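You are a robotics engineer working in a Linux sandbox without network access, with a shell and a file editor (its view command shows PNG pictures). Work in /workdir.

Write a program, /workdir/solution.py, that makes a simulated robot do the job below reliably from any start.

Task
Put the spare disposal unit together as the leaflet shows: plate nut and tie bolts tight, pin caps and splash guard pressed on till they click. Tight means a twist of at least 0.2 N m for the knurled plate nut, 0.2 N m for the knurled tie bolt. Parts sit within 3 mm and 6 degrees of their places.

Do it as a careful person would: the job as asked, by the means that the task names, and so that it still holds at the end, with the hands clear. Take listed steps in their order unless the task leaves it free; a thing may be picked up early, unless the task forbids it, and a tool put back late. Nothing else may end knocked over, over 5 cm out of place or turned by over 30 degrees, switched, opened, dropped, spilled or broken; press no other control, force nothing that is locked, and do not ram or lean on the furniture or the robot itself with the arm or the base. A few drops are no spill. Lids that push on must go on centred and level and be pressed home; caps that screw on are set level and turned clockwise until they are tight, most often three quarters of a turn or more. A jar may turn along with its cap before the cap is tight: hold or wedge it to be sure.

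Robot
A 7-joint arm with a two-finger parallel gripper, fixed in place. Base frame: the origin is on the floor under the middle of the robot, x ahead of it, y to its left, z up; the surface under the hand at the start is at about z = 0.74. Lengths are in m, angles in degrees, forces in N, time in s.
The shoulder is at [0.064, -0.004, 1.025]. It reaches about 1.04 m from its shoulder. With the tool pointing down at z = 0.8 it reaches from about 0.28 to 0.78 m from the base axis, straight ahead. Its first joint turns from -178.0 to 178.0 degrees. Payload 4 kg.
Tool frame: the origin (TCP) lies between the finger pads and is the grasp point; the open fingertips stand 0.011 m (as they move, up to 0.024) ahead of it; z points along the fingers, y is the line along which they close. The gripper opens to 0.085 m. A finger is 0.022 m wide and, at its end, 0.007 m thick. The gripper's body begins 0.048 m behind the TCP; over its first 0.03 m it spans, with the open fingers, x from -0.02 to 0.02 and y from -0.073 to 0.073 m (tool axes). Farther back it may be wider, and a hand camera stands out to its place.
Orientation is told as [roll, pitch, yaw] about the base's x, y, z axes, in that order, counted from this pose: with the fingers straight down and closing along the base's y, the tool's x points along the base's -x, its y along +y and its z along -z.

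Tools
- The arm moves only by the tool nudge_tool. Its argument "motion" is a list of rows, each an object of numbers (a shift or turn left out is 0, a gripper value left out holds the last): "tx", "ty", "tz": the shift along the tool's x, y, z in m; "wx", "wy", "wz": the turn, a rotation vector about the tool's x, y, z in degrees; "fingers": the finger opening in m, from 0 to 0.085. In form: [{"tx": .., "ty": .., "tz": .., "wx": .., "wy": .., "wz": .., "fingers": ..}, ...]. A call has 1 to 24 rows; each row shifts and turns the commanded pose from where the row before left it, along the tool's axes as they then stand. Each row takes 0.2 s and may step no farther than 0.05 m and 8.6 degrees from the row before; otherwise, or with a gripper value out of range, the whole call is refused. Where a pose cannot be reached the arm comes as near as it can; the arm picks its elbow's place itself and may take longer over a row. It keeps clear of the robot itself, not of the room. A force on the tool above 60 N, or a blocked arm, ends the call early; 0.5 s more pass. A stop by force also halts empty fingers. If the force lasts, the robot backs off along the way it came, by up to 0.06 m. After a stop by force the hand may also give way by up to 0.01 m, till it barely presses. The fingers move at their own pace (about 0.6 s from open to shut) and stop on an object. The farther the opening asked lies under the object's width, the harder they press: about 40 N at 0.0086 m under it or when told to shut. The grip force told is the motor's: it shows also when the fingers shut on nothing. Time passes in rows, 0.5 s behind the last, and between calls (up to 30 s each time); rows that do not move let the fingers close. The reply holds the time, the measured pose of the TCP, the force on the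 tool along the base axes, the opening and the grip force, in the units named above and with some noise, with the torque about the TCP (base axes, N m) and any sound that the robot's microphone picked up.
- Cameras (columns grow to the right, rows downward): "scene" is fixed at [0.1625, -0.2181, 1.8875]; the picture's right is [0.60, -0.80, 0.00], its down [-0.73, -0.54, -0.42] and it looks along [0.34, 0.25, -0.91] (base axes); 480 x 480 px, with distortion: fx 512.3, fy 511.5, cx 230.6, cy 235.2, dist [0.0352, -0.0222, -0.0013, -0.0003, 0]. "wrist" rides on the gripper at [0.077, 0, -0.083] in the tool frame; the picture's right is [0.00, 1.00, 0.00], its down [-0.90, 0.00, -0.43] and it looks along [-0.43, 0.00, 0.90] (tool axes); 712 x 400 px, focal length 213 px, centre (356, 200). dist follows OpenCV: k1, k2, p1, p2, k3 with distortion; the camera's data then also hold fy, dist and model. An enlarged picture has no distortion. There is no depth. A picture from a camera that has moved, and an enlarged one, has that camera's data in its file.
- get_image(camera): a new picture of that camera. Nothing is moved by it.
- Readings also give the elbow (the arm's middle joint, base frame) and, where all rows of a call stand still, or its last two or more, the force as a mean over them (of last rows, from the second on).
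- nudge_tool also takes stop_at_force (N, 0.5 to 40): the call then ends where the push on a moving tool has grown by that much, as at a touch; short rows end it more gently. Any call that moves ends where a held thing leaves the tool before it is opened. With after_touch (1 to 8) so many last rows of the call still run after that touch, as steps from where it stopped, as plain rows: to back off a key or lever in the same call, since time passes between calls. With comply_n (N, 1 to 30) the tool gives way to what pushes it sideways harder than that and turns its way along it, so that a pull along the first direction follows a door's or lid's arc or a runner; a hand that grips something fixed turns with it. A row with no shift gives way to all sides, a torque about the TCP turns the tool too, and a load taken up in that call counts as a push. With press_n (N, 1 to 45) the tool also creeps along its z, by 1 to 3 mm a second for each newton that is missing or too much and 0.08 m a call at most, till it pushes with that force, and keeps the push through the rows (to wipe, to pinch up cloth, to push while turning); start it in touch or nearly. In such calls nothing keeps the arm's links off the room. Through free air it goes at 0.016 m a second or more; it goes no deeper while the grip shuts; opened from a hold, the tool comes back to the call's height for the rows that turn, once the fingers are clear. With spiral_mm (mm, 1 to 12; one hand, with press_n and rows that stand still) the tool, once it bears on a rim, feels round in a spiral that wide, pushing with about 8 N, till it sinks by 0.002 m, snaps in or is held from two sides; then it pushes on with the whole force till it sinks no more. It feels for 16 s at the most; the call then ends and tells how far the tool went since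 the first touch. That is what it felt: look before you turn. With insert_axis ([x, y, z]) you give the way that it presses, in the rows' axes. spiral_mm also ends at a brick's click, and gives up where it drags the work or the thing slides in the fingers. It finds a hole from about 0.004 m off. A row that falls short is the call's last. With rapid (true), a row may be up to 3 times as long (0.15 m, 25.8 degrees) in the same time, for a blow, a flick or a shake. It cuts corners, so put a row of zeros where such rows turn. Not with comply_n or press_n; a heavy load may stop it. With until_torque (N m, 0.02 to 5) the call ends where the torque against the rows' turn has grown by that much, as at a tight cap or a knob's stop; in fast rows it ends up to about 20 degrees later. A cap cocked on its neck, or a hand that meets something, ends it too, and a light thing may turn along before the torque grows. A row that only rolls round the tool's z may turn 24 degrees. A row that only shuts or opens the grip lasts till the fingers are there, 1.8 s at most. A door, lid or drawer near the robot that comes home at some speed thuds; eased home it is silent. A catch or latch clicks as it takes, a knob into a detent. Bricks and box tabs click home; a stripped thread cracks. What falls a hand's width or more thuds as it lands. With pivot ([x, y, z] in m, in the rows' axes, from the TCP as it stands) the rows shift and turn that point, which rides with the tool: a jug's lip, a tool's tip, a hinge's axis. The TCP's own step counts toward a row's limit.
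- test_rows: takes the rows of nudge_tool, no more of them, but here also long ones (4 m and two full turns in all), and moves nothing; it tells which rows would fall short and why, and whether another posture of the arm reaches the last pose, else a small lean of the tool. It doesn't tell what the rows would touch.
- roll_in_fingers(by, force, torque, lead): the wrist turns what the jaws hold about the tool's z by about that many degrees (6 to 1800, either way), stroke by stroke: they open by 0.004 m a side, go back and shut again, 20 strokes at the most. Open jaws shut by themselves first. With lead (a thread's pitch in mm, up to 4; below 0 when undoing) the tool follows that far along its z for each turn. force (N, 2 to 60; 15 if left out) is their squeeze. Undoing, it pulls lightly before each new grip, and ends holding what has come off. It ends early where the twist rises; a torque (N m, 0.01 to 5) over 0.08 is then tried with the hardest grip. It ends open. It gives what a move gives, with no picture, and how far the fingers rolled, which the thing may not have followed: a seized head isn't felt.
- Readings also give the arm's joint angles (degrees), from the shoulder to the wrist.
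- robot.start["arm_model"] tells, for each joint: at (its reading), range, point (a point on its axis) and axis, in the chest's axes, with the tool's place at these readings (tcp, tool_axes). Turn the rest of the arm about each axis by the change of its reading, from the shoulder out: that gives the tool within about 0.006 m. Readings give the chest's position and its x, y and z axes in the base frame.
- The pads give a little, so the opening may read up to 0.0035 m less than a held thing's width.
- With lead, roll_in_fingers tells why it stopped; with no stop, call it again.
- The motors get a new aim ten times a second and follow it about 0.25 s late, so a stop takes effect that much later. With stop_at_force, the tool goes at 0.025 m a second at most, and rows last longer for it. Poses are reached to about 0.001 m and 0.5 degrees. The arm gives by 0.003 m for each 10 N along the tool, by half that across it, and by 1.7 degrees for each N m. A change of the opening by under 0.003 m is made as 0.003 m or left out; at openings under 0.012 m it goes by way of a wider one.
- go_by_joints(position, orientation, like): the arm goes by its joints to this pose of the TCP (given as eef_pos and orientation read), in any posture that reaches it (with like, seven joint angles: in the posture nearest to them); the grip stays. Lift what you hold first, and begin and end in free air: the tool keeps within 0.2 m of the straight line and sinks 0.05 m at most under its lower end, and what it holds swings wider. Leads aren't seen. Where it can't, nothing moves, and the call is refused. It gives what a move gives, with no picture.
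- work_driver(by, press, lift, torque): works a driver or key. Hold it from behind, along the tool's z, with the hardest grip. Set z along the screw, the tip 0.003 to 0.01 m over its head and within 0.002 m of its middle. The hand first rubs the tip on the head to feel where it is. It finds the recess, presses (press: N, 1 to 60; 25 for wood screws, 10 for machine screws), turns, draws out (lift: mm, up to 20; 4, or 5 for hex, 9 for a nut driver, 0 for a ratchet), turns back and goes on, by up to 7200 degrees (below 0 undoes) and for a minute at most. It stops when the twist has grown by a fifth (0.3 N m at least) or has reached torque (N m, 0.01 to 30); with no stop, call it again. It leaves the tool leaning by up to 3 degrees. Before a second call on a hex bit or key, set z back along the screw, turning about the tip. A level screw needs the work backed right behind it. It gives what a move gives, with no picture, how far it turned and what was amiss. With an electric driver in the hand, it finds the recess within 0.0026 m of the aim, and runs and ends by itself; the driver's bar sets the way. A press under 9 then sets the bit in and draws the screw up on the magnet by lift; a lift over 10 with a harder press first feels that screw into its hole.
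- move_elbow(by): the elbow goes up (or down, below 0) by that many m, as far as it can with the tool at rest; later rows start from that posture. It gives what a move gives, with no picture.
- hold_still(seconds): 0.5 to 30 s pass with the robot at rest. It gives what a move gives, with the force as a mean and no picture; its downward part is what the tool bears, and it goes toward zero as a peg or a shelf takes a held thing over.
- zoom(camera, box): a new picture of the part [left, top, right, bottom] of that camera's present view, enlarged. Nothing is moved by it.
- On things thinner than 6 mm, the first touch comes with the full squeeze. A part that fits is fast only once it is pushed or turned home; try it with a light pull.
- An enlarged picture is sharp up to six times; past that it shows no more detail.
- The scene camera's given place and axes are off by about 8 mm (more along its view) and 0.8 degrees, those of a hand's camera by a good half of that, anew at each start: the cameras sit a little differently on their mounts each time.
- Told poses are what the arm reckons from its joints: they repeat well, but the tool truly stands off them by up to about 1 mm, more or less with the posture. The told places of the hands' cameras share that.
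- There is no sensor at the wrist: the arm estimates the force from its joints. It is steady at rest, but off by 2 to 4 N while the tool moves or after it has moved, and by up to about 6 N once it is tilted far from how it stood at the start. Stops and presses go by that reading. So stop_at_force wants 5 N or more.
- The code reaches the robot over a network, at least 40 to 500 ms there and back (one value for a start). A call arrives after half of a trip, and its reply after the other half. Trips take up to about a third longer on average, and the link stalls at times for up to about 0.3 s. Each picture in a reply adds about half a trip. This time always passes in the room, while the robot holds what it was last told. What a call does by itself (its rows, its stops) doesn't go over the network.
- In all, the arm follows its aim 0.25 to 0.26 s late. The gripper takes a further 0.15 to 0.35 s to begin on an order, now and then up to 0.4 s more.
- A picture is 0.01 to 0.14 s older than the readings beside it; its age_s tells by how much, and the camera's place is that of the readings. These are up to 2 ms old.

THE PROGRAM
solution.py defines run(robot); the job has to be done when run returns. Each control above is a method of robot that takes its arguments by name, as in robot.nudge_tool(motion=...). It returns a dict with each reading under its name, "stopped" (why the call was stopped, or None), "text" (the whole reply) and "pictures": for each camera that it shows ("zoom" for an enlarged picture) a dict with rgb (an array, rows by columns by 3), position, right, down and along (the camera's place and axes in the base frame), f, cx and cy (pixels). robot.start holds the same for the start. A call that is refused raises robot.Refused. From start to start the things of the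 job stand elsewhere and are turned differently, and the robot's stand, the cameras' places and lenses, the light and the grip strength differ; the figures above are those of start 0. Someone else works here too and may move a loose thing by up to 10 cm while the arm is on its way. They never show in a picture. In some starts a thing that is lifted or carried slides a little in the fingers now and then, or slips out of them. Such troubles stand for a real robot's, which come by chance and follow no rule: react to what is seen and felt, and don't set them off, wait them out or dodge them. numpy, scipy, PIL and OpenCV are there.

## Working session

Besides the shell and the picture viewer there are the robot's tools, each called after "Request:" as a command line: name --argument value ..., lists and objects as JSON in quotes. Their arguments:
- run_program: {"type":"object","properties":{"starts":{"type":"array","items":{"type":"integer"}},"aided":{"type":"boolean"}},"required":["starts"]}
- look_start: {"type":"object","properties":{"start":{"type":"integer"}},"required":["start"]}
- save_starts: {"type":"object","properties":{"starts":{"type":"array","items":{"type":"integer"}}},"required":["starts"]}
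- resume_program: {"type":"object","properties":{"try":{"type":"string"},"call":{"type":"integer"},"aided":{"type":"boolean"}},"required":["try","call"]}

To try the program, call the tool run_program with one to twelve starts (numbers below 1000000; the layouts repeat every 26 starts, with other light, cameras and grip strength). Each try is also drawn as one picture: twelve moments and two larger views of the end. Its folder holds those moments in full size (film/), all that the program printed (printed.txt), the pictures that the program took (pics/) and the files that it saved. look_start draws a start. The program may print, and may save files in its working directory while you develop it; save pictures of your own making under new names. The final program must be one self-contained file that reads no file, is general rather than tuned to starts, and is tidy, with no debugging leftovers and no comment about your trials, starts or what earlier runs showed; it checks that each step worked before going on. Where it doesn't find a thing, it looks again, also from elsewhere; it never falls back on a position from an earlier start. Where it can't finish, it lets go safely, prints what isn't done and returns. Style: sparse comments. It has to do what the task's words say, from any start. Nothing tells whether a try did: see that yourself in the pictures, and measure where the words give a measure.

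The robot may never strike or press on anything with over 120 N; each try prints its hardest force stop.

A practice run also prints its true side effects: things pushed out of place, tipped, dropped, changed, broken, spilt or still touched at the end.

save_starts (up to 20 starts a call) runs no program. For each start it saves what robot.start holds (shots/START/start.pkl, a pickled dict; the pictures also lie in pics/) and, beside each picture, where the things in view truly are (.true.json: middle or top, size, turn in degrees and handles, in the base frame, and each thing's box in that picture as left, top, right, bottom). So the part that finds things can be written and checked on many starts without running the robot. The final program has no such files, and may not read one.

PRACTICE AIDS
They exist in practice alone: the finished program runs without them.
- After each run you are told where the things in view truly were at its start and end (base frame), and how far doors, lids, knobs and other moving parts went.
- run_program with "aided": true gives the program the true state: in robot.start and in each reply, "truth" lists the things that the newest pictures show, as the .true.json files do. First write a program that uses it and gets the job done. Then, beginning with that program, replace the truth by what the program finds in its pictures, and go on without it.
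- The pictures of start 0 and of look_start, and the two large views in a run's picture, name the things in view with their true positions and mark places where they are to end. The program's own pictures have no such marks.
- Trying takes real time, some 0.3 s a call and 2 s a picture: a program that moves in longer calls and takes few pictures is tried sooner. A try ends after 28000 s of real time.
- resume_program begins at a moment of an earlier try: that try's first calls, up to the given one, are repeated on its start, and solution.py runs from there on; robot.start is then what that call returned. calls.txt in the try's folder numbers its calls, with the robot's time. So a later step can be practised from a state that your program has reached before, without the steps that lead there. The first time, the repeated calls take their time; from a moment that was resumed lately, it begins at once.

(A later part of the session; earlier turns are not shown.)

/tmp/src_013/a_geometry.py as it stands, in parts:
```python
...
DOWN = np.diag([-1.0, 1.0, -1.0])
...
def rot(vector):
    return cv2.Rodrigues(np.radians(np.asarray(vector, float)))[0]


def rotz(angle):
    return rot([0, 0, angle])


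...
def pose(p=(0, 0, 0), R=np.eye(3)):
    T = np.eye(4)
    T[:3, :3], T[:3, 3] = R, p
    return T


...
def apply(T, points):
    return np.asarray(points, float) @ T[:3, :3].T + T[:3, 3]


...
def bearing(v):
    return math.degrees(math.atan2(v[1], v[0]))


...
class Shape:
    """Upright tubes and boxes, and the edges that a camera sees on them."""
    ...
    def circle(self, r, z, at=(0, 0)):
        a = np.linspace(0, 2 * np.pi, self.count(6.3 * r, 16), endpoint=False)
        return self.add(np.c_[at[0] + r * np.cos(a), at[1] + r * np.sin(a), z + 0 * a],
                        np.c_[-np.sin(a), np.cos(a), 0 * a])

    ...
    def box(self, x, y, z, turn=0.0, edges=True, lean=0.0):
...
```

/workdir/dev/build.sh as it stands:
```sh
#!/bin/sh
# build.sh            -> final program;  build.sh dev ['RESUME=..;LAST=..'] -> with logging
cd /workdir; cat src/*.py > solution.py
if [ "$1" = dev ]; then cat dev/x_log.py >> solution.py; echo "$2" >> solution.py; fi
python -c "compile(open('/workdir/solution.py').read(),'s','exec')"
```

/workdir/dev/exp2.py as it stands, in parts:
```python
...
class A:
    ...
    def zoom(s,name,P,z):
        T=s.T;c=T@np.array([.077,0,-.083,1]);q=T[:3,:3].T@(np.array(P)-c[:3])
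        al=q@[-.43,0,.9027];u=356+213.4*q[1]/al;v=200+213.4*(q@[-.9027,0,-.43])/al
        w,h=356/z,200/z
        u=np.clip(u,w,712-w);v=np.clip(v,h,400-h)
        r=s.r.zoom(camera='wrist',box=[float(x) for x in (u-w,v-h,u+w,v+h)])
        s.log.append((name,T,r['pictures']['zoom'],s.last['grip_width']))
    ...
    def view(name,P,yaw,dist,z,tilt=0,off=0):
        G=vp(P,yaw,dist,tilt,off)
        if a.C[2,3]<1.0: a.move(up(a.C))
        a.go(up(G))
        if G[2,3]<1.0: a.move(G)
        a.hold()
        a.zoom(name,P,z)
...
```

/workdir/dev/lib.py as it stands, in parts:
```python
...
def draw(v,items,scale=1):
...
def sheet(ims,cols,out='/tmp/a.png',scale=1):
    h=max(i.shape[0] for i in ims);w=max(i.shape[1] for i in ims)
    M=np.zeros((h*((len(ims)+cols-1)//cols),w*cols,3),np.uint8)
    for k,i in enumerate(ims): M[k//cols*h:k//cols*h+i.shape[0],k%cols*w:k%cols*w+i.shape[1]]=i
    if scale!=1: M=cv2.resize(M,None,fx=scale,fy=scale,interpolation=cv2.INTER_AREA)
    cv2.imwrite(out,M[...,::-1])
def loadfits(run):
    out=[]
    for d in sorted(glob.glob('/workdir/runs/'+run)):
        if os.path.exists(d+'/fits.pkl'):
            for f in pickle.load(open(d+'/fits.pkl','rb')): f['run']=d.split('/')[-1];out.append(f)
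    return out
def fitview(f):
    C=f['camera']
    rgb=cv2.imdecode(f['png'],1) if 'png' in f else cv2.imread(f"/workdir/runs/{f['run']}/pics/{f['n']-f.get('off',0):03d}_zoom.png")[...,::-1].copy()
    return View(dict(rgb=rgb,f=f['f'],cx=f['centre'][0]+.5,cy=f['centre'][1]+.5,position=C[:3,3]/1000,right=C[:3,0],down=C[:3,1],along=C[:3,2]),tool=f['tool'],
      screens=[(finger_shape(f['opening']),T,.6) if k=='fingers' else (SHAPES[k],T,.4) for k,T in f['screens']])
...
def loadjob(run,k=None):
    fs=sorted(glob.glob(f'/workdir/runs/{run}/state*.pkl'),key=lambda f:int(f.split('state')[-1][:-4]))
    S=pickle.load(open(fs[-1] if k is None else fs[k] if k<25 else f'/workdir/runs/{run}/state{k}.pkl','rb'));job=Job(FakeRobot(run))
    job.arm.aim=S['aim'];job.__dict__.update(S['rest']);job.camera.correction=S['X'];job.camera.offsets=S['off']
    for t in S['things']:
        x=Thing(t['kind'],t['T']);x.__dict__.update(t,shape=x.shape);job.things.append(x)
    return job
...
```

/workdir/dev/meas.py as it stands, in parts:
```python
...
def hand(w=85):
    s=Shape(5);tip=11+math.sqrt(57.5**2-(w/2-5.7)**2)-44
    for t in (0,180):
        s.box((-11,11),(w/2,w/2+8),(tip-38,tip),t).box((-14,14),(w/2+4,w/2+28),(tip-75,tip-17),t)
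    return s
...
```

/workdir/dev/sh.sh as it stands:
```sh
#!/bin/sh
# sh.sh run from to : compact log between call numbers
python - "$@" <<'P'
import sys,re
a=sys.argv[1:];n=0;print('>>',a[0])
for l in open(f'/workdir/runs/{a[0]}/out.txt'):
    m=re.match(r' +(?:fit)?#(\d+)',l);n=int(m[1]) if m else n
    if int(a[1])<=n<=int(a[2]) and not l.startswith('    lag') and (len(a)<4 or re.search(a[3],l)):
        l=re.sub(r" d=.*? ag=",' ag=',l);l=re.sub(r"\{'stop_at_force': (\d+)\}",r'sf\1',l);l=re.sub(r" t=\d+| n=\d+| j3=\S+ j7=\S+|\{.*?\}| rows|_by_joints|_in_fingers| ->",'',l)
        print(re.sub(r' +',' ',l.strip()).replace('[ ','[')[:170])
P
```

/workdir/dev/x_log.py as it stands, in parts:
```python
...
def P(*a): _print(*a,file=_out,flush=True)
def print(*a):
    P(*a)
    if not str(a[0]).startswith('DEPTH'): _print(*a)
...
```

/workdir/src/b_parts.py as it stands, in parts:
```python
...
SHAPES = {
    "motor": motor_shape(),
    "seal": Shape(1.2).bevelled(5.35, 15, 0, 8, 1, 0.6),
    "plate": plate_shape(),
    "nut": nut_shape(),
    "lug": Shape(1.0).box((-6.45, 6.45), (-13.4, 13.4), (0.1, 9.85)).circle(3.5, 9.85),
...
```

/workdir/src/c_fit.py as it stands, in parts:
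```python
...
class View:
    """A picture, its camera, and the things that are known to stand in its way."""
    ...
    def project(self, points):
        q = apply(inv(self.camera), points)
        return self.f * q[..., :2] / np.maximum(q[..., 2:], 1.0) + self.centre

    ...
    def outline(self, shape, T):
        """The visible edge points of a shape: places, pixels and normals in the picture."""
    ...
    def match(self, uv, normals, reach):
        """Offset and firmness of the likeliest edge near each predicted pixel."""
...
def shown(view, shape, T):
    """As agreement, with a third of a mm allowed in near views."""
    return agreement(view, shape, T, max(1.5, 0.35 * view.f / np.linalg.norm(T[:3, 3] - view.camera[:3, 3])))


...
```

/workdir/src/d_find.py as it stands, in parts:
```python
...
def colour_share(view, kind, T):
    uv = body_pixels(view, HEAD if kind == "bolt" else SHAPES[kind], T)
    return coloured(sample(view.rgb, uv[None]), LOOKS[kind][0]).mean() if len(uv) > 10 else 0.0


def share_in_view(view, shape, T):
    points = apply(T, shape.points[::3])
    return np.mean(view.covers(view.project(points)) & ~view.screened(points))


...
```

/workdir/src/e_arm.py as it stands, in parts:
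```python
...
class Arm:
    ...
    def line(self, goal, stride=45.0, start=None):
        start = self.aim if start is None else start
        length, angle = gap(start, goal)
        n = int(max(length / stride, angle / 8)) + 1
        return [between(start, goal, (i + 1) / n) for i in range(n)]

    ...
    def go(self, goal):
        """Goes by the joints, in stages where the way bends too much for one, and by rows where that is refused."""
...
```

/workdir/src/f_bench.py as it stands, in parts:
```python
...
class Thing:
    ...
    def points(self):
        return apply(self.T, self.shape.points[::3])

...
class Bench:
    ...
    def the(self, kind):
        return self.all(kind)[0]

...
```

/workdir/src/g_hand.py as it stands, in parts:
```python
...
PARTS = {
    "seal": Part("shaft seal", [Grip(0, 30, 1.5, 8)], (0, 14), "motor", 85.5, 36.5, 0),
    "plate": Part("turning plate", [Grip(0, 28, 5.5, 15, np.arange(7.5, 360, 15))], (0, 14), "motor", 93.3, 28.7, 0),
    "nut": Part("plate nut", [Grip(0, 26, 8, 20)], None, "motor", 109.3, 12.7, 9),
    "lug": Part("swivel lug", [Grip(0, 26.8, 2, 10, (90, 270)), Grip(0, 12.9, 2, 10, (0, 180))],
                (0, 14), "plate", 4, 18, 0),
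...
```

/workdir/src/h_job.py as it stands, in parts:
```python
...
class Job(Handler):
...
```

```bash
cd /workdir/dev && cat > /tmp/t1.py <<'E'
exec(open('lib.py').read())
job=loadjob('018_start19',130)
L=job.the('leaflet');print(L.T[:3,3],bearing(L.T[:,0]))
v=job.scene
im=draw(v,[(t.shape,t.T) for t in job.things if t.kind in('leaflet','motor')],2)
ims=[im]+[cv2.resize(cv2.imread(f'/workdir/runs/018_start19/film/{n}')[...,::-1],None,fx=1,fy=1) for n in ('08_419s.png',)]
print([i.shape for i in ims])
sheet(ims,2,scale=.8)
E
python /tmp/t1.py; sed -n 135,140p ../runs/018_start19/calls.txt | cut -c1-150; ls ../shots | tr '\n' ' '
```

```text
[594.49 630.02 740.  ] -89.81533517032473
[(960, 960, 3), (400, 640, 3)]
135 430.7 s zoom
136 432.1 s nudge_tool
137 434.0 s nudge_tool
138 435.3 s nudge_tool
139 436.3 s nudge_tool
140 437.7 s nudge_tool
0 1 10 11 12 13 14 15 16 17 18 19 2 3 4 5 6 7 8 9 
```

View /tmp/a.png

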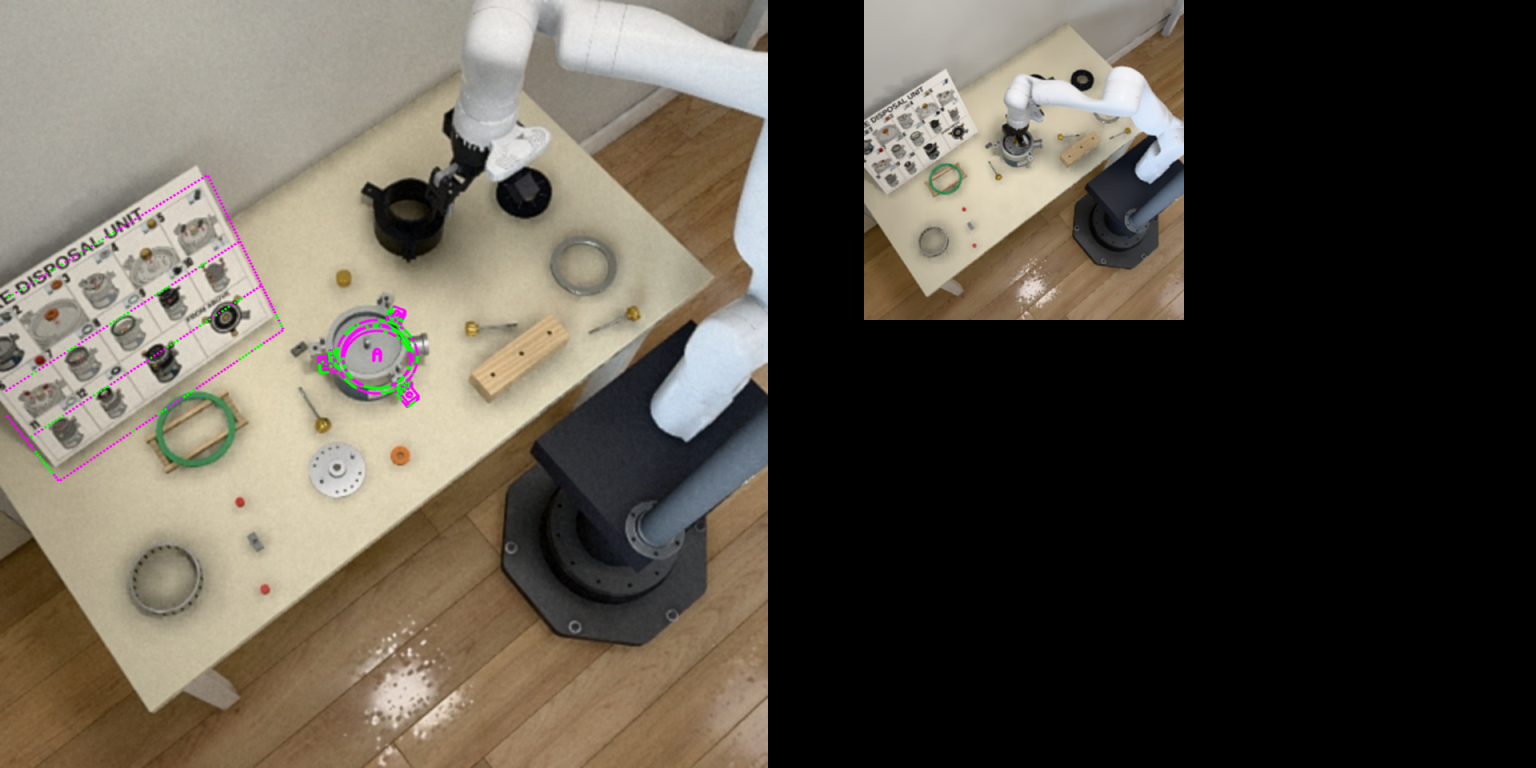

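```bash
cd /workdir/dev && cat > x_hand.py <<'E'

def _collect(robot):
    job=Job(robot);arm=job.arm;D=[]
    p=np.array([480,150,1120.])
    sc=job.scene
    for name,R in [(a,rotz(a)@DOWN@rot([0,l,0])@rot([m,0,0])) for a,l,m in ((0,0,0),(90,0,0),(180,0,0),(270,0,0))]+[(1000+a,rotz(10)@rot([0,-60,0])@rotz(a)@DOWN) for a in (0,90,170,270)]:
        T=pose(p+(name>=1000)*np.array([170,0,120]),R)
        try: arm.go(T)
        except Trouble as e: P('T',e);continue
        c=sc.project(apply(arm.tool,[0,0,-110]));h=95
        pic=robot.zoom(camera='scene',box=[float(x) for x in np.clip([c[0]-h,c[1]-h,c[0]+h,c[1]+h],0,480)])['pictures']['zoom']
        D.append((name,arm.tool,dict(pic)))
    pickle.dump(D,open('hand.pkl','wb'))
_run=_collect
E
./build.sh dev "$(cat x_hand.py)"
```

```text
(no output)
```

Request:
run_program --starts '[19]' --aided true

```text
start 19: the program ran to its end; ended at 60 s after 17 calls; force stops 0; side effects: none; picture: runs/019_start19/film.png
truly, at the start (base frame, m): shaft seal middle [0.273, 0.402, 0.744], turned -50.0 degrees; turning plate middle [0.316, 0.494, 0.751], turned -88.0 degrees; swivel lug middle [0.301, 0.661, 0.745], turned 86.0 degrees; swivel lug middle [0.518, 0.418, 0.745], turned 1.0 degrees; slotted ring middle [0.333, 0.796, 0.757], turned 113.0 degrees; green gasket middle [0.503, 0.63, 0.755], turned -93.0 degrees; black hopper middle [0.588, 0.115, 0.783], turned -9.0 degrees; mounting ring middle [0.346, -0.056, 0.744], turned 111.0 degrees; knurled plate nut middle [0.575, 0.283, 0.75], turned -109.0 degrees; splash guard middle [0.517, -0.07, 0.748], turned 170.0 degrees; red pin cap middle [0.234, 0.691, 0.745], turned -36.0 degrees; red pin cap middle [0.366, 0.643, 0.745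], turned -102.0 degrees; knurled tie bolt middle [0.353, 0.144, 0.748], turned 150.0 degrees; knurled tie bolt middle [0.421, 0.464, 0.748], turned -100.0 degrees; knurled tie bolt middle [0.236, -0.019, 0.748], turned -17.0 degrees; disposal unit motor middle [0.411, 0.345, 0.802], turned -90.0 degrees
truly, at the end (base frame, m): shaft seal middle [0.273, 0.402, 0.744], turned -50.0 degrees; turning plate middle [0.316, 0.494, 0.751], turned -88.0 degrees; swivel lug middle [0.301, 0.661, 0.745], turned 86.0 degrees; swivel lug middle [0.518, 0.418, 0.745], turned 1.0 degrees; slotted ring middle [0.333, 0.796, 0.757], turned 113.0 degrees; green gasket middle [0.503, 0.63, 0.755], turned -93.0 degrees; black hopper middle [0.588, 0.115, 0.783], turned -9.0 degrees; mounting ring middle [0.346, -0.056, 0.744], turned 111.0 degrees; knurled plate nut middle [0.575, 0.283, 0.75], turned -109.0 degrees; splash guard middle [0.517, -0.07, 0.748], turned 170.0 degrees; red pin cap middle [0.234, 0.691, 0.745], turned -36.0 degrees; red pin cap middle [0.366, 0.643, 0.745], turned -102.0 degrees; knurled tie bolt middle [0.353, 0.144, 0.748], turned 150.0 degrees; knurled tie bolt middle [0.421, 0.464, 0.748], turned -100.0 degrees; knurled tie bolt middle [0.236, -0.019, 0.748], turned -17.0 degrees
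```

```bash
cd /workdir/dev && cat > /tmp/t1.py <<'E'
exec(open('lib.py').read())
D=pickle.load(open('/workdir/runs/019_start19/hand.pkl','rb'))
ims=[]
for name,T,pic in D:
    v=View(pic);im=v.rgb.copy()
    cv2.putText(im,str(name),(5,20),0,.7,(255,0,0),2)
    o=v.project(apply(T,[0,0,0]))
    for ax,c in (([40,0,0],(255,0,0)),([0,40,0],(0,255,0))):
        cv2.line(im,tuple(o.astype(int)),tuple(v.project(apply(T,ax)).astype(int)),c,1)
    ims.append(im)
sheet(ims,4,scale=.9)
E
python /tmp/t1.py
```

```text
(no output)
```

View /tmp/a.png

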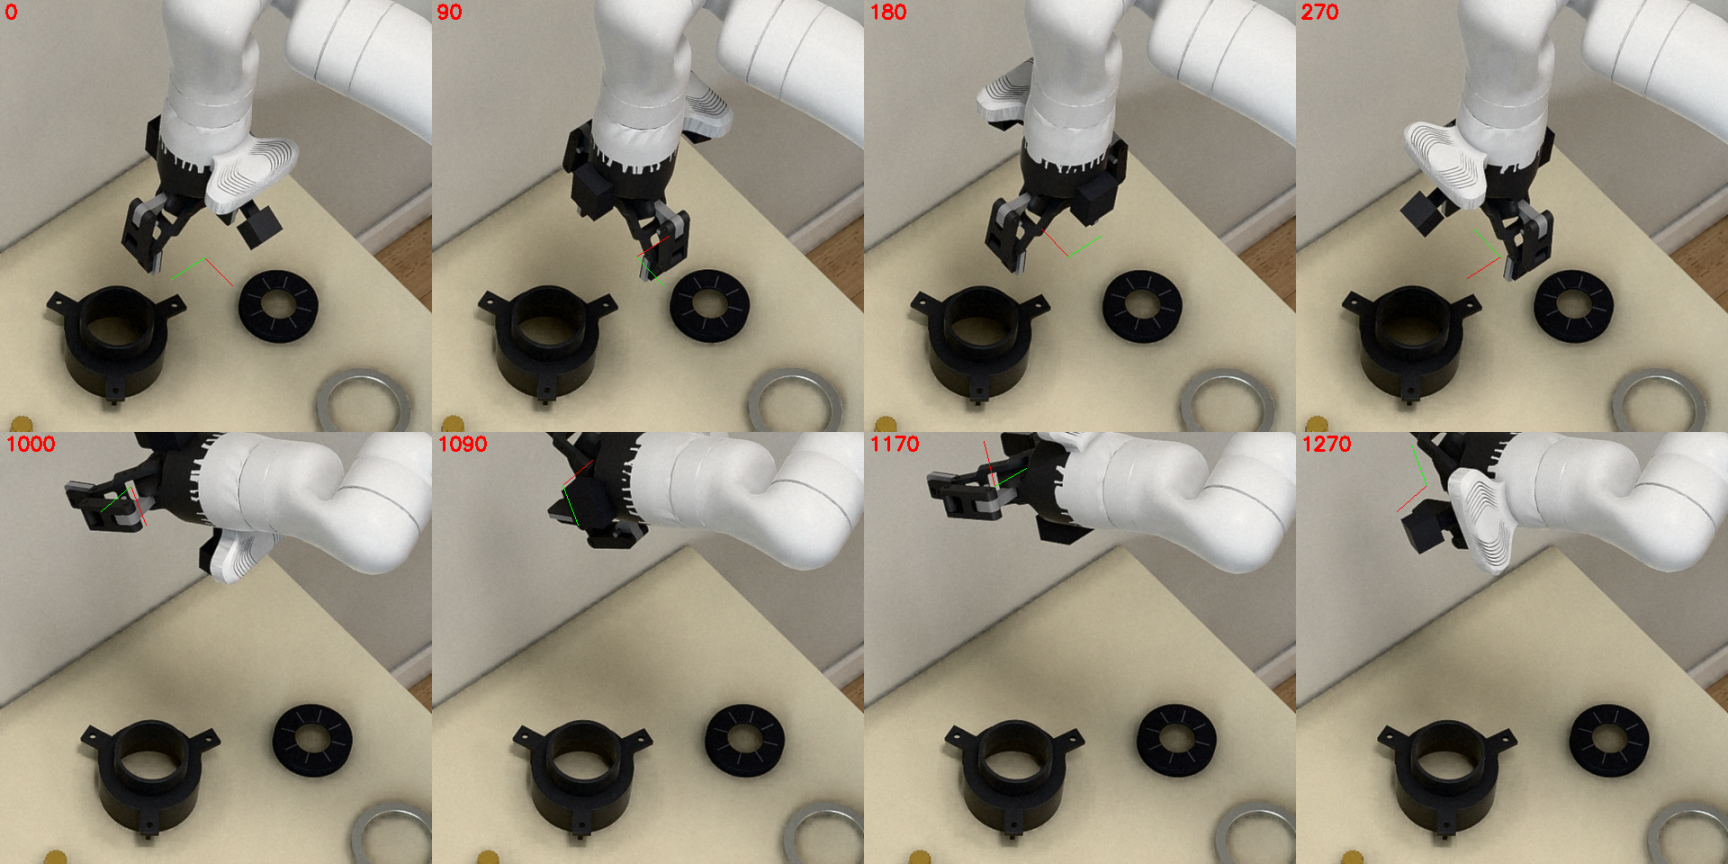

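```bash
cd /workdir/dev && cat > /tmp/t1.py <<'E'
exec(open('lib.py').read())
D=pickle.load(open('/workdir/runs/019_start19/hand.pkl','rb'))
ims=[]
off=np.array(eval(sys.argv[1]))
S=Shape(1.5).box((-62,-38),(-16,16),(-128,-84)).box((38,76),(-48,48),(-168,-142)).circle(37.5,-140).circle(37.5,-100)
for s in(0,180): S.box((-11,11),(42.5,50),(-27,11),s)
S.circle(4,-83,(77,0))
for name,T,pic in D[:4]+D[6:]:
    v=View(pic);k=2;im=cv2.resize((255*(v.rgb/255.)**.55).astype(np.uint8),None,fx=k,fy=k,interpolation=cv2.INTER_CUBIC)
    for p in v.project(apply(T,S.points))+off: cv2.circle(im,tuple((p*k).astype(int)),1,(255,0,0),-1)
    ims.append(im[100:680,220:760] if name<1000 else im[:330,100:640])
sheet(ims,3,scale=1)
E
python /tmp/t1.py "[-14,-17]"
```

```text
(no output)
```

View /tmp/a.png

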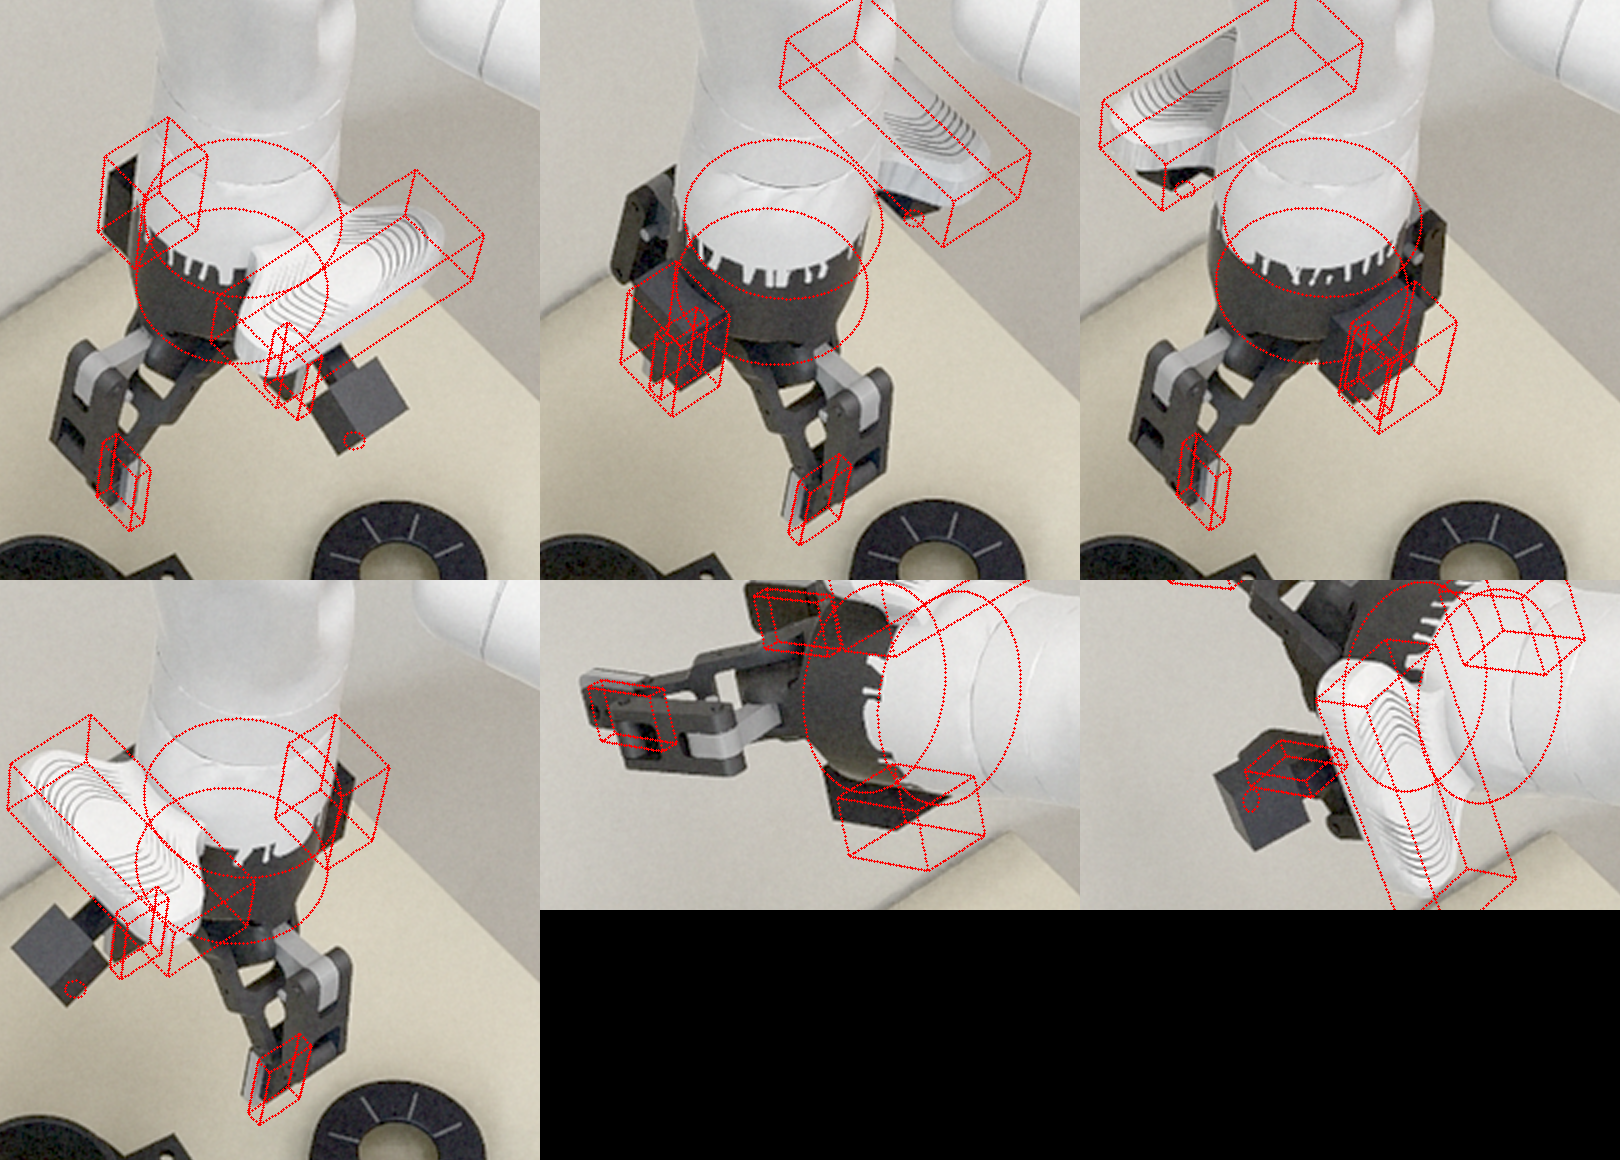

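```bash
cd /workdir/dev && cat > /tmp/t1.py <<'E'
exec(open('lib.py').read())
import re
for r in('018_start18','018_start19'):
    print(r,[(int(m[1]),m[2],m[3]) for l in open(f'/workdir/runs/{r}/out.txt') if (m:=re.match(r' fit#(\d+) confirm lug \[ ?(\d+\S* +\S+) .* ag=(\S+)',l)) and float(m[3])>.4])
E
python /tmp/t1.py; ./sh.sh 018_start18 385 420 | grep -v "^#[0-9]* go" | uniq -w8
```

```text
018_start18 [(111, '144.91 577.96', '0.91'), (132, '460.3   81.74', '0.43'), (142, '561.65 194.12', '0.56'), (148, '549.72 181.57', '0.54'), (151, '555.15 202.6', '0.63'), (155, '636.9  208.77', '0.42'), (157, '643.36 184.5', '0.52'), (158, '546.41 178.16', '0.47'), (172, '472.67  73.77', '0.51'), (177, '403.95 620.52', '0.79'), (181, '404.09 621.16', '0.94')]
018_start19 [(135, '518.06 418.08', '0.89'), (145, '301.61 660.41', '0.95'), (168, '518.2  419.09', '0.90'), (172, '517.75 418.3', '0.88'), (182, '518.12 417.72', '0.83'), (186, '517.65 418.13', '0.89'), (196, '517.96 418.', '0.86'), (197, '517.07 520.98', '0.55'), (198, '511.01 517.05', '0.51'), (199, '512.19 554.27', '0.59'), (203, '517.75 418.98', '0.75'), (204, '616.48 468.53', '0.55'), (205, '620.67 465.67', '0.62'), (206, '541.46 417.69', '0.44'), (210, '517.88 417.88', '0.76'), (211, '515.79 421.11', '0.58'), (212, '465.67 608.38', '0.65'), (213, '599.79 597.72', '0.61'), (217, '518.45 418.41', '0.91'), (220, '432.54 408.24', '0.72'), (226, '518.48 417.87', '0.92'), (227, '515.25 417.95', '0.63'), (228, '477.63 522.53', '0.45'), (229, '477.6  522.51', '0.41'), (233, '518.23 418.43', '0.76'), (234, '616.46 576.25', '0.56'), (235, '523.9  520.13', '0.47'), (236, '523.83 520.14', '0.52'), (240, '497.54 555.04', '0.82'), (246, '516.49 422.17', '0.55'), (247, '517.26 417.7', '0.80'), (248, '488.1  564.52', '0.46'), (249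, '503.59 555.36', '0.63'), (255, '517.22 417.63', '0.81'), (256, '516.93 422.07', '0.55'), (257, '499.5  567.49', '0.60'), (258, '490.98 558.02', '0.62'), (262, '516.89 418.13', '0.74'), (263, '518.97 421.93', '0.61'), (264, '503.21 555.98', '0.81'), (270, '517.09 422.13', '0.55'), (271, '517.36 417.86', '0.82'), (272, '500.21 557.38', '0.59'), (273, '487.1  558.17', '0.54'), (277, '516.82 418.28', '0.73'), (278, '519.01 422.05', '0.59'), (279, '600.6  496.11', '0.56'), (280, '500.   554.87', '0.71'), (284, '487.54 576.85', '0.44'), (285, '603.23 792.48', '0.59'), (291, '594.7  1037.81', '0.61'), (297, '558.83 1063.69', '0.60'), (303, '536.64 1166.99', '0.60')]
>> 018_start18
#385 1 sf8 [422.2 518.8 948.8] F[1.7, 2.8, -0.1] w=5.5/31
fit#386 check_grasp bolt [414.12 527.06 907.12] tilt 0.1 yaw 134.3 ag=0.73 err=[6.1 -5.9 -6.9]
fit#387 sight hopper [336.11 548.18 849.84] tilt 0.3 yaw 75.7 ag=0.58 err=[18.8 -18.7 -1.3]
#388 2 [422.7 519.7 948.1] F[0.4, 2.7, -1.1] w=5.5/31
#389 6 sf8 [422.3 519.6 939.8] F[1.0, 3.2, 3.8] w=5.5/31
DEPTH bolt [-0.06 0.05 44.85]
#390 3 [422.2 519.4 954.8] F[1.7, 3.2, 0.1] w=5.5/31
#391 1 sf8 [422. 519.2 950.9] F[1.0, 2.7, -0.1] w=5.5/31
fit#392 check_grasp bolt [415.53 526.99 907.88] tilt 1.4 yaw 133.0 ag=0.78 err=[7.8 -7.8 -8.1]
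fit#393 sight hopper [336.18 548.1 849.83] tilt 0.3 yaw 75.7 ag=0.61 err=[18.8 -18.8 -1.4]
#394 2 [420.5 522.1 949.9] F[1.2, 1.6, -1.1] w=5.5/31
#395 6 sf8 [420.4 522. 940. ] F[0.3, 1.5, 2.3] w=5.5/31
#396 22 sf8 [420.7 522.2 940. ] F[0.3, 2.2, 1.5] w=5.5/32 stopped in row 5 (force) STOP
#397 22 sf13 [421.3 522.3 939.8] F[-1.1, 2.5, 2.0] w=5.5/31 stopped in row 7 (force) STOP
DEPTH bolt [0.97 0.4 43.63]
#398 3 [420.5 521.8 955.9] F[1.7, 1.1, -0.9] w=5.5/31
TROUBLE in install the hand has no room there
== recover (call 398, real 984)
#399 4 [420.5 521.8 992.6] F[0.8, 4.0, -1.1] w=5.5/31
== set_down (call 399, real 985)
#400 3 [420.7 522.2 1025.4] F[1.8, 3.5, 0.0] w=5.5/31
#403 9 [513.8 446.8 804.1] F[1.3, 0.7, -0.8] w=5.5/31
#404 10 sf8 [513.4 447.7 769.3] F[0.5, 0.7, 3.2] w=5.5/31
#405 1 f=33.0 [513.4 447.6 769.2] F[1.6, 1.6, -0.9] w=32.9/0
#406 4 [513.2 447.3 802.2] F[0.4, 1.2, 0.0] w=32.9/0
== install bolt (call 406, real 997)
plan bolt [554.82 447. 742.59] tilt 82.6 yaw -180.0 pick lean 33 q=[57. 53. 0. 89. 57. 33. -105.] place lean 50 q=[35. 72. 0. 32. -44. 100. -63.] 0.3s
#407 4 f=16.0 [513.3 447.6 865. ] F[-1.1, 1.8, -2.0] w=16.1/0
#409 3 [514.4 447.7 813.1] F[1.1, -0.4, -0.9] w=16.1/0
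fit#410 confirm bolt [472.61 534.21 742.6 ] tilt 82.6 yaw -92.6 ag=0.62 err=[-31.4 44.6 0.3]
TROUBLE in install it lies otherwise than it seemed
== recover (call 410, real 1001)
#411 1 f=24.1 [514.5 447.8 813.5] F[1.0, -0.3, -0.9] w=24.0/0
#412 4 [514.9 447. 853.5] F[0.7, -1.0, -0.8] w=24.0/0
== install bolt (call 412, real 1002)
plan bolt [472.61 534.21 742.6 ] tilt 82.6 yaw -92.6 pick lean 33 q=[35. 50. 0. 98. -68. 27. 113.] place lean 50 q=[44. 32. 0. 112. -110. 25. -47.] 0.1s
#413 2 f=35.0 [514.4 447.1 864.8] F[1.1, 1.9, 0.2] w=34.8/0
#416 3 [468.6 446.2 813.8] F[-0.4, 1.9, -1.0] w=34.8/0
fit#417 confirm bolt [422.02 390.14 742.57] tilt 82.6 yaw 55.6 ag=0.27 err=[-55.3 -19.9 0.2]
TROUBLE in install it is not where it was
== recover (call 417, real 1009)
#418 1 f=42.8 [468.8 446.2 814.2] F[-0.2, 1.7, -0.7] w=42.7/0
#419 4 [468.6 446.4 854. ] F[1.8, 1.1, -0.2] w=42.7/0
== install bolt (call 419, real 1011)
plan bolt [494.12 205.48 746.73] tilt 85.5 yaw -12.0 pick lean 29 q=[19. 75. 0. 32. -2. 102. 144.] place lean 60 q=[34. 39. 0. 109. -101. 48. -37.] 0.1s
#420 2 f=35.0 [468.7 446.2 865.3] F[1.1, 2.4, -1.0] w=34.8/0
```

```bash
cd /workdir/dev && ./sh.sh 018_start18 330 385 | grep -v "^#[0-9]* go" | uniq -w8 | cut -c1-150; cat > /tmp/t1.py <<'E'
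exec(open('lib.py').read())
ims=[cv2.imread(sorted(glob.glob(f'/workdir/runs/{r}/f{n:03d}_*.jpg'))[0])[...,::-1] for r,n in [('018_start18',x) for x in (132,386,387,392,410)]+[('018_start19',x) for x in (220,240,203,205)]]
sheet(ims,3,scale=.75)
E
python /tmp/t1.py
```

```text
>> 018_start18
fit#330 check_grasp hopper [337.1 548.45 870.34] tilt 0.2 yaw 75.6 ag=0.88 err=[18.6 -18.3 0.2]
fit#331 sight motor [336.42 548.47 739.97] tilt 0.0 yaw -44.5 ag=0.00
#332 2 [364.4 577.1 955.6] F[0.6, 1.2, -3.1] w=6.5/33
#333 9 sf8 [364.1 576.9 939.5] F[1.0, 2.3, -1.9] w=6.5/33
DEPTH hopper [-0.06 -0.41 0.54]
#334 1 f=14.4 [364.4 577.1 939.4] F[1.0, 2.1, 0.9] w=13.9/0
#335 4 [364.7 577.2 973.7] F[0.0, 2.1, -0.3] w=13.9/0
fit#336 inspect hopper [336.91 548.45 850.97] tilt 0.3 yaw 75.7 ag=0.88 err=[19.6 -17.5 -0.2]
truth [([332.0, 562.0, 894.0], -165.0)]
== install bolt (call 336, real 887)
plan bolt None 0.1s
== regrasp bolt (call 336, real 888)
#337 2 f=85.0 [364.7 577.2 974. ] F[-0.1, 2.0, -0.5] w=85.2/0
#340 2 [432.8 272.4 914.9] F[0.8, 1.7, 0.0] w=85.2/0
fit#342 confirm block [389.56 317.15 739.52] tilt 0.0 yaw 138.4 ag=0.93
plan bolt None 0.1s
#343 2 f=16.0 [432.9 272.5 915. ] F[0.9, 1.8, -0.1] w=16.1/0
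#345 3 [311.9 322.6 812.5] F[0.2, 2.0, 0.8] w=16.1/0
fit#346 confirm bolt [339.08 278.55 742.56] tilt 82.6 yaw 122.0 ag=0.54 err=[2. 1.6 0.2]
#347 2 [311.4 323.6 799.3] F[0.7, 0.6, -0.4] w=16.1/0
#348 7 sf8 [311.3 323.3 767.6] F[1.3, 2.4, 0.8] w=16.1/0
#349 1 f=0.0 [311.3 323.3 767.9] F[1.3, 2.5, 1.1] w=5.3/31
#350 4 [311.2 323.1 812.8] F[0.1, 4.7, -1.7] w=5.3/30
== set_down (call 350, real 905)
#351 3 [311.2 323.4 865.2] F[0.3, 2.3, -1.4] w=5.3/31
#353 3 [488.1 422.8 813.3] F[0.2, 2.4, -0.3] w=5.3/31
#354 12 sf8 [488.6 422.9 768.5] F[0.3, 1.7, -1.1] w=5.3/30
#355 1 f=33.0 [488.6 422.9 768.9] F[0.1, 1.5, -0.4] w=32.9/0
#356 4 [488.1 422.5 804. ] F[-0.4, 3.9, -1.9] w=32.9/0
plan bolt [514.41 377.01 742.59] tilt 82.6 yaw 120.0 pick lean 23 q=[54. 62. 0. 61. 22. 68. -124.] place lean 60 q=[30. 65. 0. 57. -57. 86. -55.] 0.1s
#357 4 f=16.0 [488.1 422.1 865.4] F[2.0, 1.0, -0.9] w=16.1/0
#359 3 [496.8 408.3 814.1] F[-0.8, 0.5, 0.2] w=16.1/0
fit#360 confirm bolt [515.82 377.56 742.83] tilt 82.6 yaw 120.6 ag=0.83 err=[0.6 0.1 0.5]
#361 2 [497.8 408.3 801.4] F[1.0, 1.6, -0.3] w=16.1/0
#362 7 sf8 [497.4 408.8 769. ] F[0.8, 1.4, 1.3] w=16.1/0
#363 1 f=0.0 [497.9 408.4 769.3] F[1.4, 1.6, 0.8] w=5.5/31
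#364 4 [497.4 408.7 814. ] F[0.5, 0.8, -1.7] w=5.5/31
#365 8 [497.3 408.6 1004.8] F[-0.1, 1.7, -0.5] w=5.5/31
#368 2 [430.3 513.5 987.6] F[0.7, 1.4, 0.3] w=5.5/31
fit#369 check_grasp bolt [415.79 527.89 948.4 ] tilt 0.2 yaw 134.1 ag=0.81 err=[0.6 -0.2 -1.6]
#370 8 sf8 [429.6 514.6 949.5] F[-0.2, 1.3, -0.1] w=5.5/31
fit#371 check_grasp bolt [415.14 529.13 910.51] tilt 0.4 yaw 134.0 ag=0.82 err=[0.8 0. -1.5]
fit#372 sight hopper [336.21 547.83 849.79] tilt 0.3 yaw 75.7 ag=0.62 err=[18.9 -18.1 -1.4]
#373 2 [428.9 513.5 945.7] F[-0.2, 1.4, 0.7] w=5.5/32
#374 6 sf8 [428.8 513.9 933.7] F[0.4, 1.8, 0.3] w=5.5/31
#375 22 sf8 [429.1 513.7 925.5] F[1.3, 1.7, 1.3] w=5.5/31 stopped in row 9 (force) STOP
#376 17 sf13 [429.6 513.6 925.4] F[1.3, 2.7, 2.7] w=5.5/31 stopped in row 7 (force) STOP
DEPTH bolt [1.14 0.08 33.5 ]
#377 4 [428.7 513.7 951.2] F[1.0, 2.6, -0.3] w=5.5/30
#378 1 sf8 [428.6 513.9 947.4] F[1.4, 2.8, 0.5] w=5.5/31
fit#379 check_grasp bolt [405.69 535.12 908.83] tilt 7.7 yaw 133.9 ag=0.67 err=[-2.9 2.3 -1.6]
fit#380 sight hopper [336.11 547.9 849.89] tilt 0.3 yaw 75.7 ag=0.59 err=[18.8 -19. -1.3]
#381 2 [421.9 519. 946.4] F[0.9, 2.6, -1.1] w=5.5/31
#382 6 sf8 [422.5 519.4 940.1] F[0.9, 2.6, 2.0] w=5.5/31 stopped in row 6 (force) STOP
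#383 3 sf13 [422.6 519.3 939.9] F[1.0, 1.5, 6.7] w=5.5/31
DEPTH bolt [0.44 0.46 46.87]
#384 3 [422.4 518.9 952.6] F[1.3, 2.1, -1.5] w=5.5/31
#385 1 sf8 [422.2 518.8 948.8] F[1.7, 2.8, -0.1] w=5.5/31
```

View /tmp/a.png

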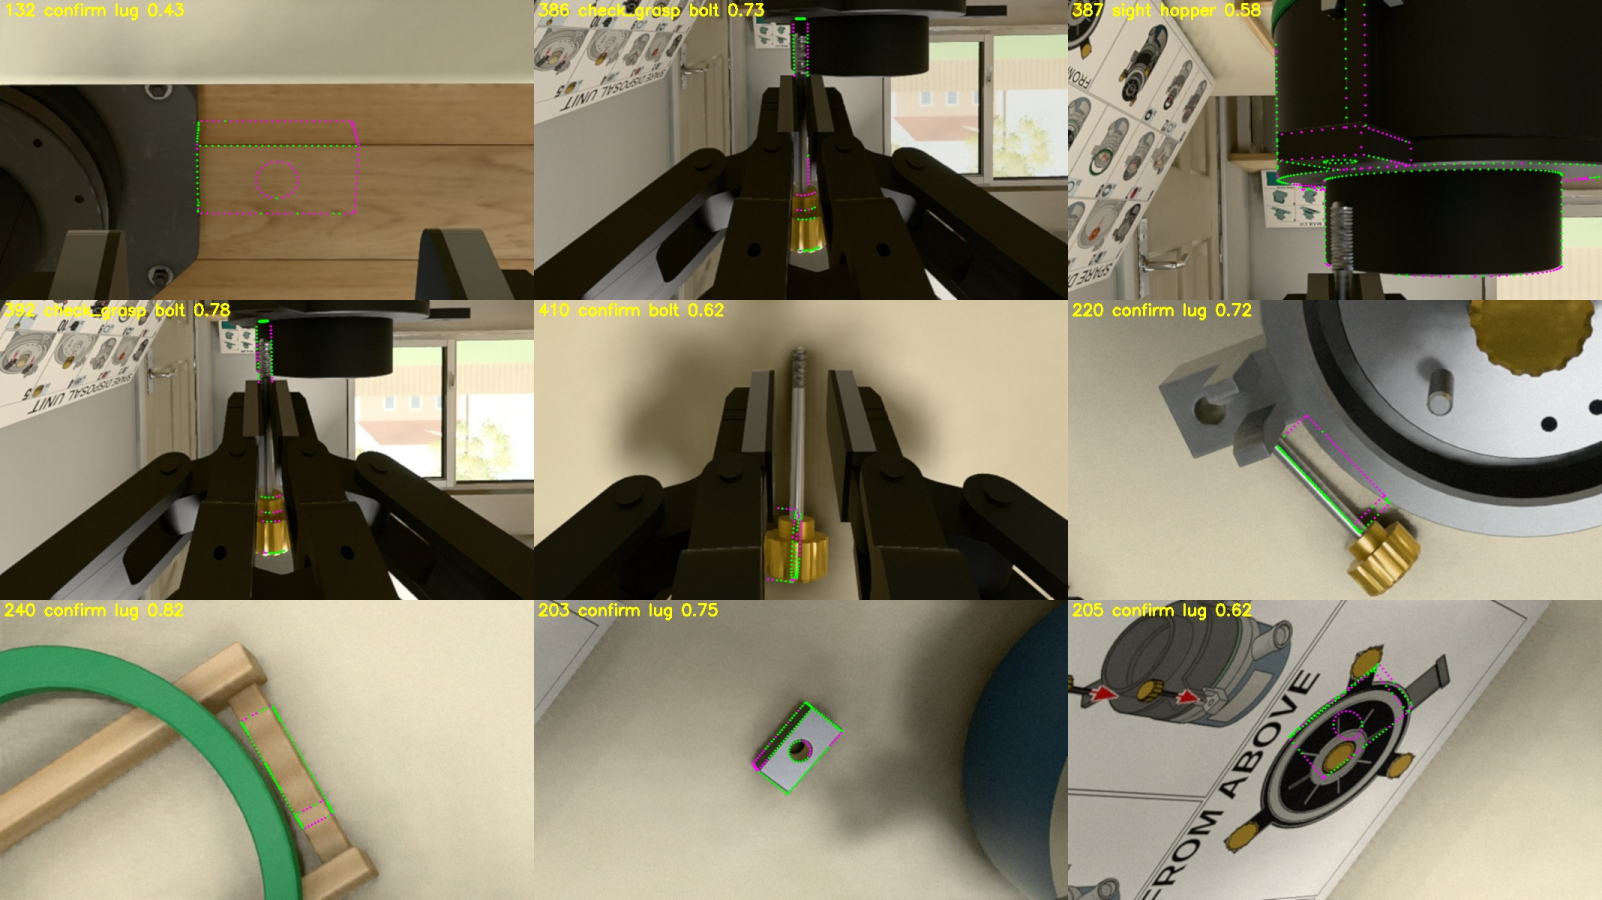

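```bash
cd /workdir/dev && cat > /tmp/t1.py <<'E'
exec(open('lib.py').read())
def worst(view,shape,T):
    within=max(1.5, 0.35 * view.f / np.linalg.norm(T[:3, 3] - view.camera[:3, 3]))
    _,uv,n=view.outline(shape,T)
    if len(uv)<12: return 0
    o,f=view.match(uv,n,math.ceil(within));w=f*(abs(o)<within)
    return np.linalg.eigvals(np.linalg.solve(n.T@n+np.eye(2),n.T@(n*w[:,None]))).real.min()
R=defaultdict(list)
for f in loadfits('01[568]*'):
    if f['who']!='confirm' or f['kind'] not in PARTS: continue
    v=fitview(f);k=f['kind'];T=f['T'];sh=SHAPES[k]
    m=apply(T,(sh.points.min(0)+sh.points.max(0))/2)
    E=[np.linalg.norm((m-1000*np.array(t['centre']))[:2]) for t in f['truth'] if PARTS[k].name in t['name']]
    ok=bool(E) and min(E)<(30 if k=='hopper' else 3.5)
    R[k,ok].append([shown(v,sh,T),worst(v,sh,T),share_in_view(v,sh,T),colour_share(v,k,T)])
for k in sorted(R):
    a=np.array(R[k])
    if k[1]: print(k,len(a),'min',a.min(0),'10%',np.percentile(a,10,axis=0),'med',np.median(a,axis=0))
    else: print(k,len(a),*a[np.argsort(-a[:,1])[:6]])
E
python /tmp/t1.py; cat t_stock.py t_drop.py
```

```text
('bolt', np.False_) 2 [0.62 0.5  0.41 0.9 ] [0.27 0.24 0.81 0.67]
('bolt', np.True_) 13 min [0.54 0.47 0.81 0.68] 10% [0.63 0.49 0.86 0.91] med [0.77 0.72 1.   0.96]
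('cap', np.True_) 6 min [0.76 0.66 1.   0.74] 10% [0.77 0.68 1.   0.74] med [0.81 0.74 1.   0.78]
('gasket', np.True_) 9 min [0.81 0.78 0.7  0.97] 10% [0.84 0.82 0.71 0.98] med [0.87 0.84 0.76 0.99]
('guard', np.True_) 3 min [0.89 0.85 0.84 0.97] 10% [0.89 0.86 0.84 0.97] med [0.89 0.87 0.85 0.97]
('hopper', np.True_) 3 min [0.83 0.81 0.83 0.64] 10% [0.84 0.82 0.84 0.66] med [0.9  0.87 0.86 0.73]
('lug', np.False_) 55 [0.61 0.58 1.   0.63] [0.61 0.55 1.   0.98] [0.58 0.55 1.   0.99] [0.63 0.55 1.   1.  ] [0.55 0.52 1.   1.  ] [0.55 0.52 1.   1.  ]
('lug', np.True_) 25 min [0.63 0.57 1.   0.34] 10% [0.75 0.64 1.   0.65] med [0.88 0.83 1.   0.94]
('mount', np.True_) 3 min [0.79 0.74 0.78 1.  ] 10% [0.8  0.75 0.79 1.  ] med [0.84 0.79 0.79 1.  ]
('nut', np.False_) 3 [0.4  0.39 1.   0.72] [0.24 0.16 0.88 0.54] [0.1  0.08 1.   0.03]
('nut', np.True_) 6 min [0.51 0.49 0.76 0.92] 10% [0.59 0.55 0.88 0.96] med [0.69 0.64 1.   1.  ]
('plate', np.True_) 5 min [0.82 0.79 0.89 0.89] 10% [0.84 0.81 0.89 0.89] med [0.9  0.89 0.92 0.93]
('ring', np.True_) 3 min [0.83 0.8  0.78 0.65] 10% [0.84 0.81 0.78 0.65] med [0.85 0.84 0.78 0.66]
('seal', np.False_) 1 [0.04 0.04 1.   0.  ]
('seal', np.True_) 6 min [0.82 0.76 0.97 0.89] 10% [0.82 0.77 0.97 0.91] med [0.86 0.84 1.   0.95]
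from lib import *
import time
from t_find import NAMES
NAMES['ring rest']='rack'
def one(run):
    try: job=loadjob(run,0)
    except Exception: return run+' -'
    V=[]
    for f in sorted(glob.glob(f'/workdir/runs/{run}/pics/*_zoom.png'))[:7]:
        p=loadpic(f);p['position']=np.array(p['position'])+np.median(job.camera.offsets,axis=0)
        v=View(p,job.camera.correction);v.screens=[(finger_shape(85),v.told@inv(MOUNT),.6)];V.append(v)
    old=job.things;job.things=[t for t in old if t.kind in('motor','leaflet')];t0=time.time();job.take_stock(V)
    out=[f'{run} {time.time()-t0:.0f}s missing {job.missing()}']
    for t in job.things:
        if not any(o.kind==t.kind and apart(o.T,t.T)<4 for o in old): out.append(f'new {t.kind} {t.middle.round()}')
    for t in old:
        if not any(o.kind==t.kind and apart(o.T,t.T)<4 for o in job.things): out.append(f'gone {t.kind} {t.middle.round()}')
    return ' '.join(out)
if __name__=='__main__':
    from multiprocessing import Pool
    cv2.setNumThreads(1)
    for r in Pool(2).imap(one,[d.split('/')[-1] for d in sorted(glob.glob('/workdir/runs/'+sys.argv[1]))]): print(r,flush=True)
from lib import *
import time
def cen(k,T): p=SHAPES[k].points;return apply(T,(p.min(0)+p.max(0))/2)
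def one(i):
    e=D[i];k=e['kind'];sh=SHAPES[k];c=e['c'];t0=time.time()
    if c[2]<700: return None
    v=dropview(e['wide']);F=detect(v,k)
    uv=v.project(c);d=lambda T:np.linalg.norm(v.project(cen(k,T))-uv)
    good=[f for f in F if d(f[1])<25];bad=[f for f in F if d(f[1])>=25]
    out=f"{i} {k} t{e['truth']['tilt']} z{c[2]-740:.0f}: wide {good[0][0] if good else 0:.2f}/{bad[0][0] if bad else 0:.2f}"
    if good:
      T=good[0][1]
      for name in('zoom','close'):
        if name not in e: continue
        v=dropview(e[name]);T0=settle(v,k,true_up(v,k,settle(v,k,scan(v,sh,[T],6,.6))))
        R=[(shown(v,sh,P),P) for P in [T0]+(list(tumbled(v,k,T0)) if len(TILTS[k])>1 else [])]
        s,T=max(R,key=lambda r:r[0]);L=leaning(v,k,T);sl=shown(v,sh,L)
        out+=f" | {name} "+' '.join(f'{r[0]:.2f}' for r in R)+f' L{tilt_of(L):.0f}:{sl:.2f}'
        if sl>s+.08: T=L
        out+=f' => t{tilt_of(T):.0f} e{np.linalg.norm(cen(k,T)-c):.1f}'
    return out
D=loaddrops()
if __name__=='__main__':
    from multiprocessing import Pool
    cv2.setNumThreads(1)
    for r in Pool(2).imap(one,sorted(range(len(D)),key=lambda i:D[i]['kind'])):
        if r: print(r.replace('0.','.'),flush=True)
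```

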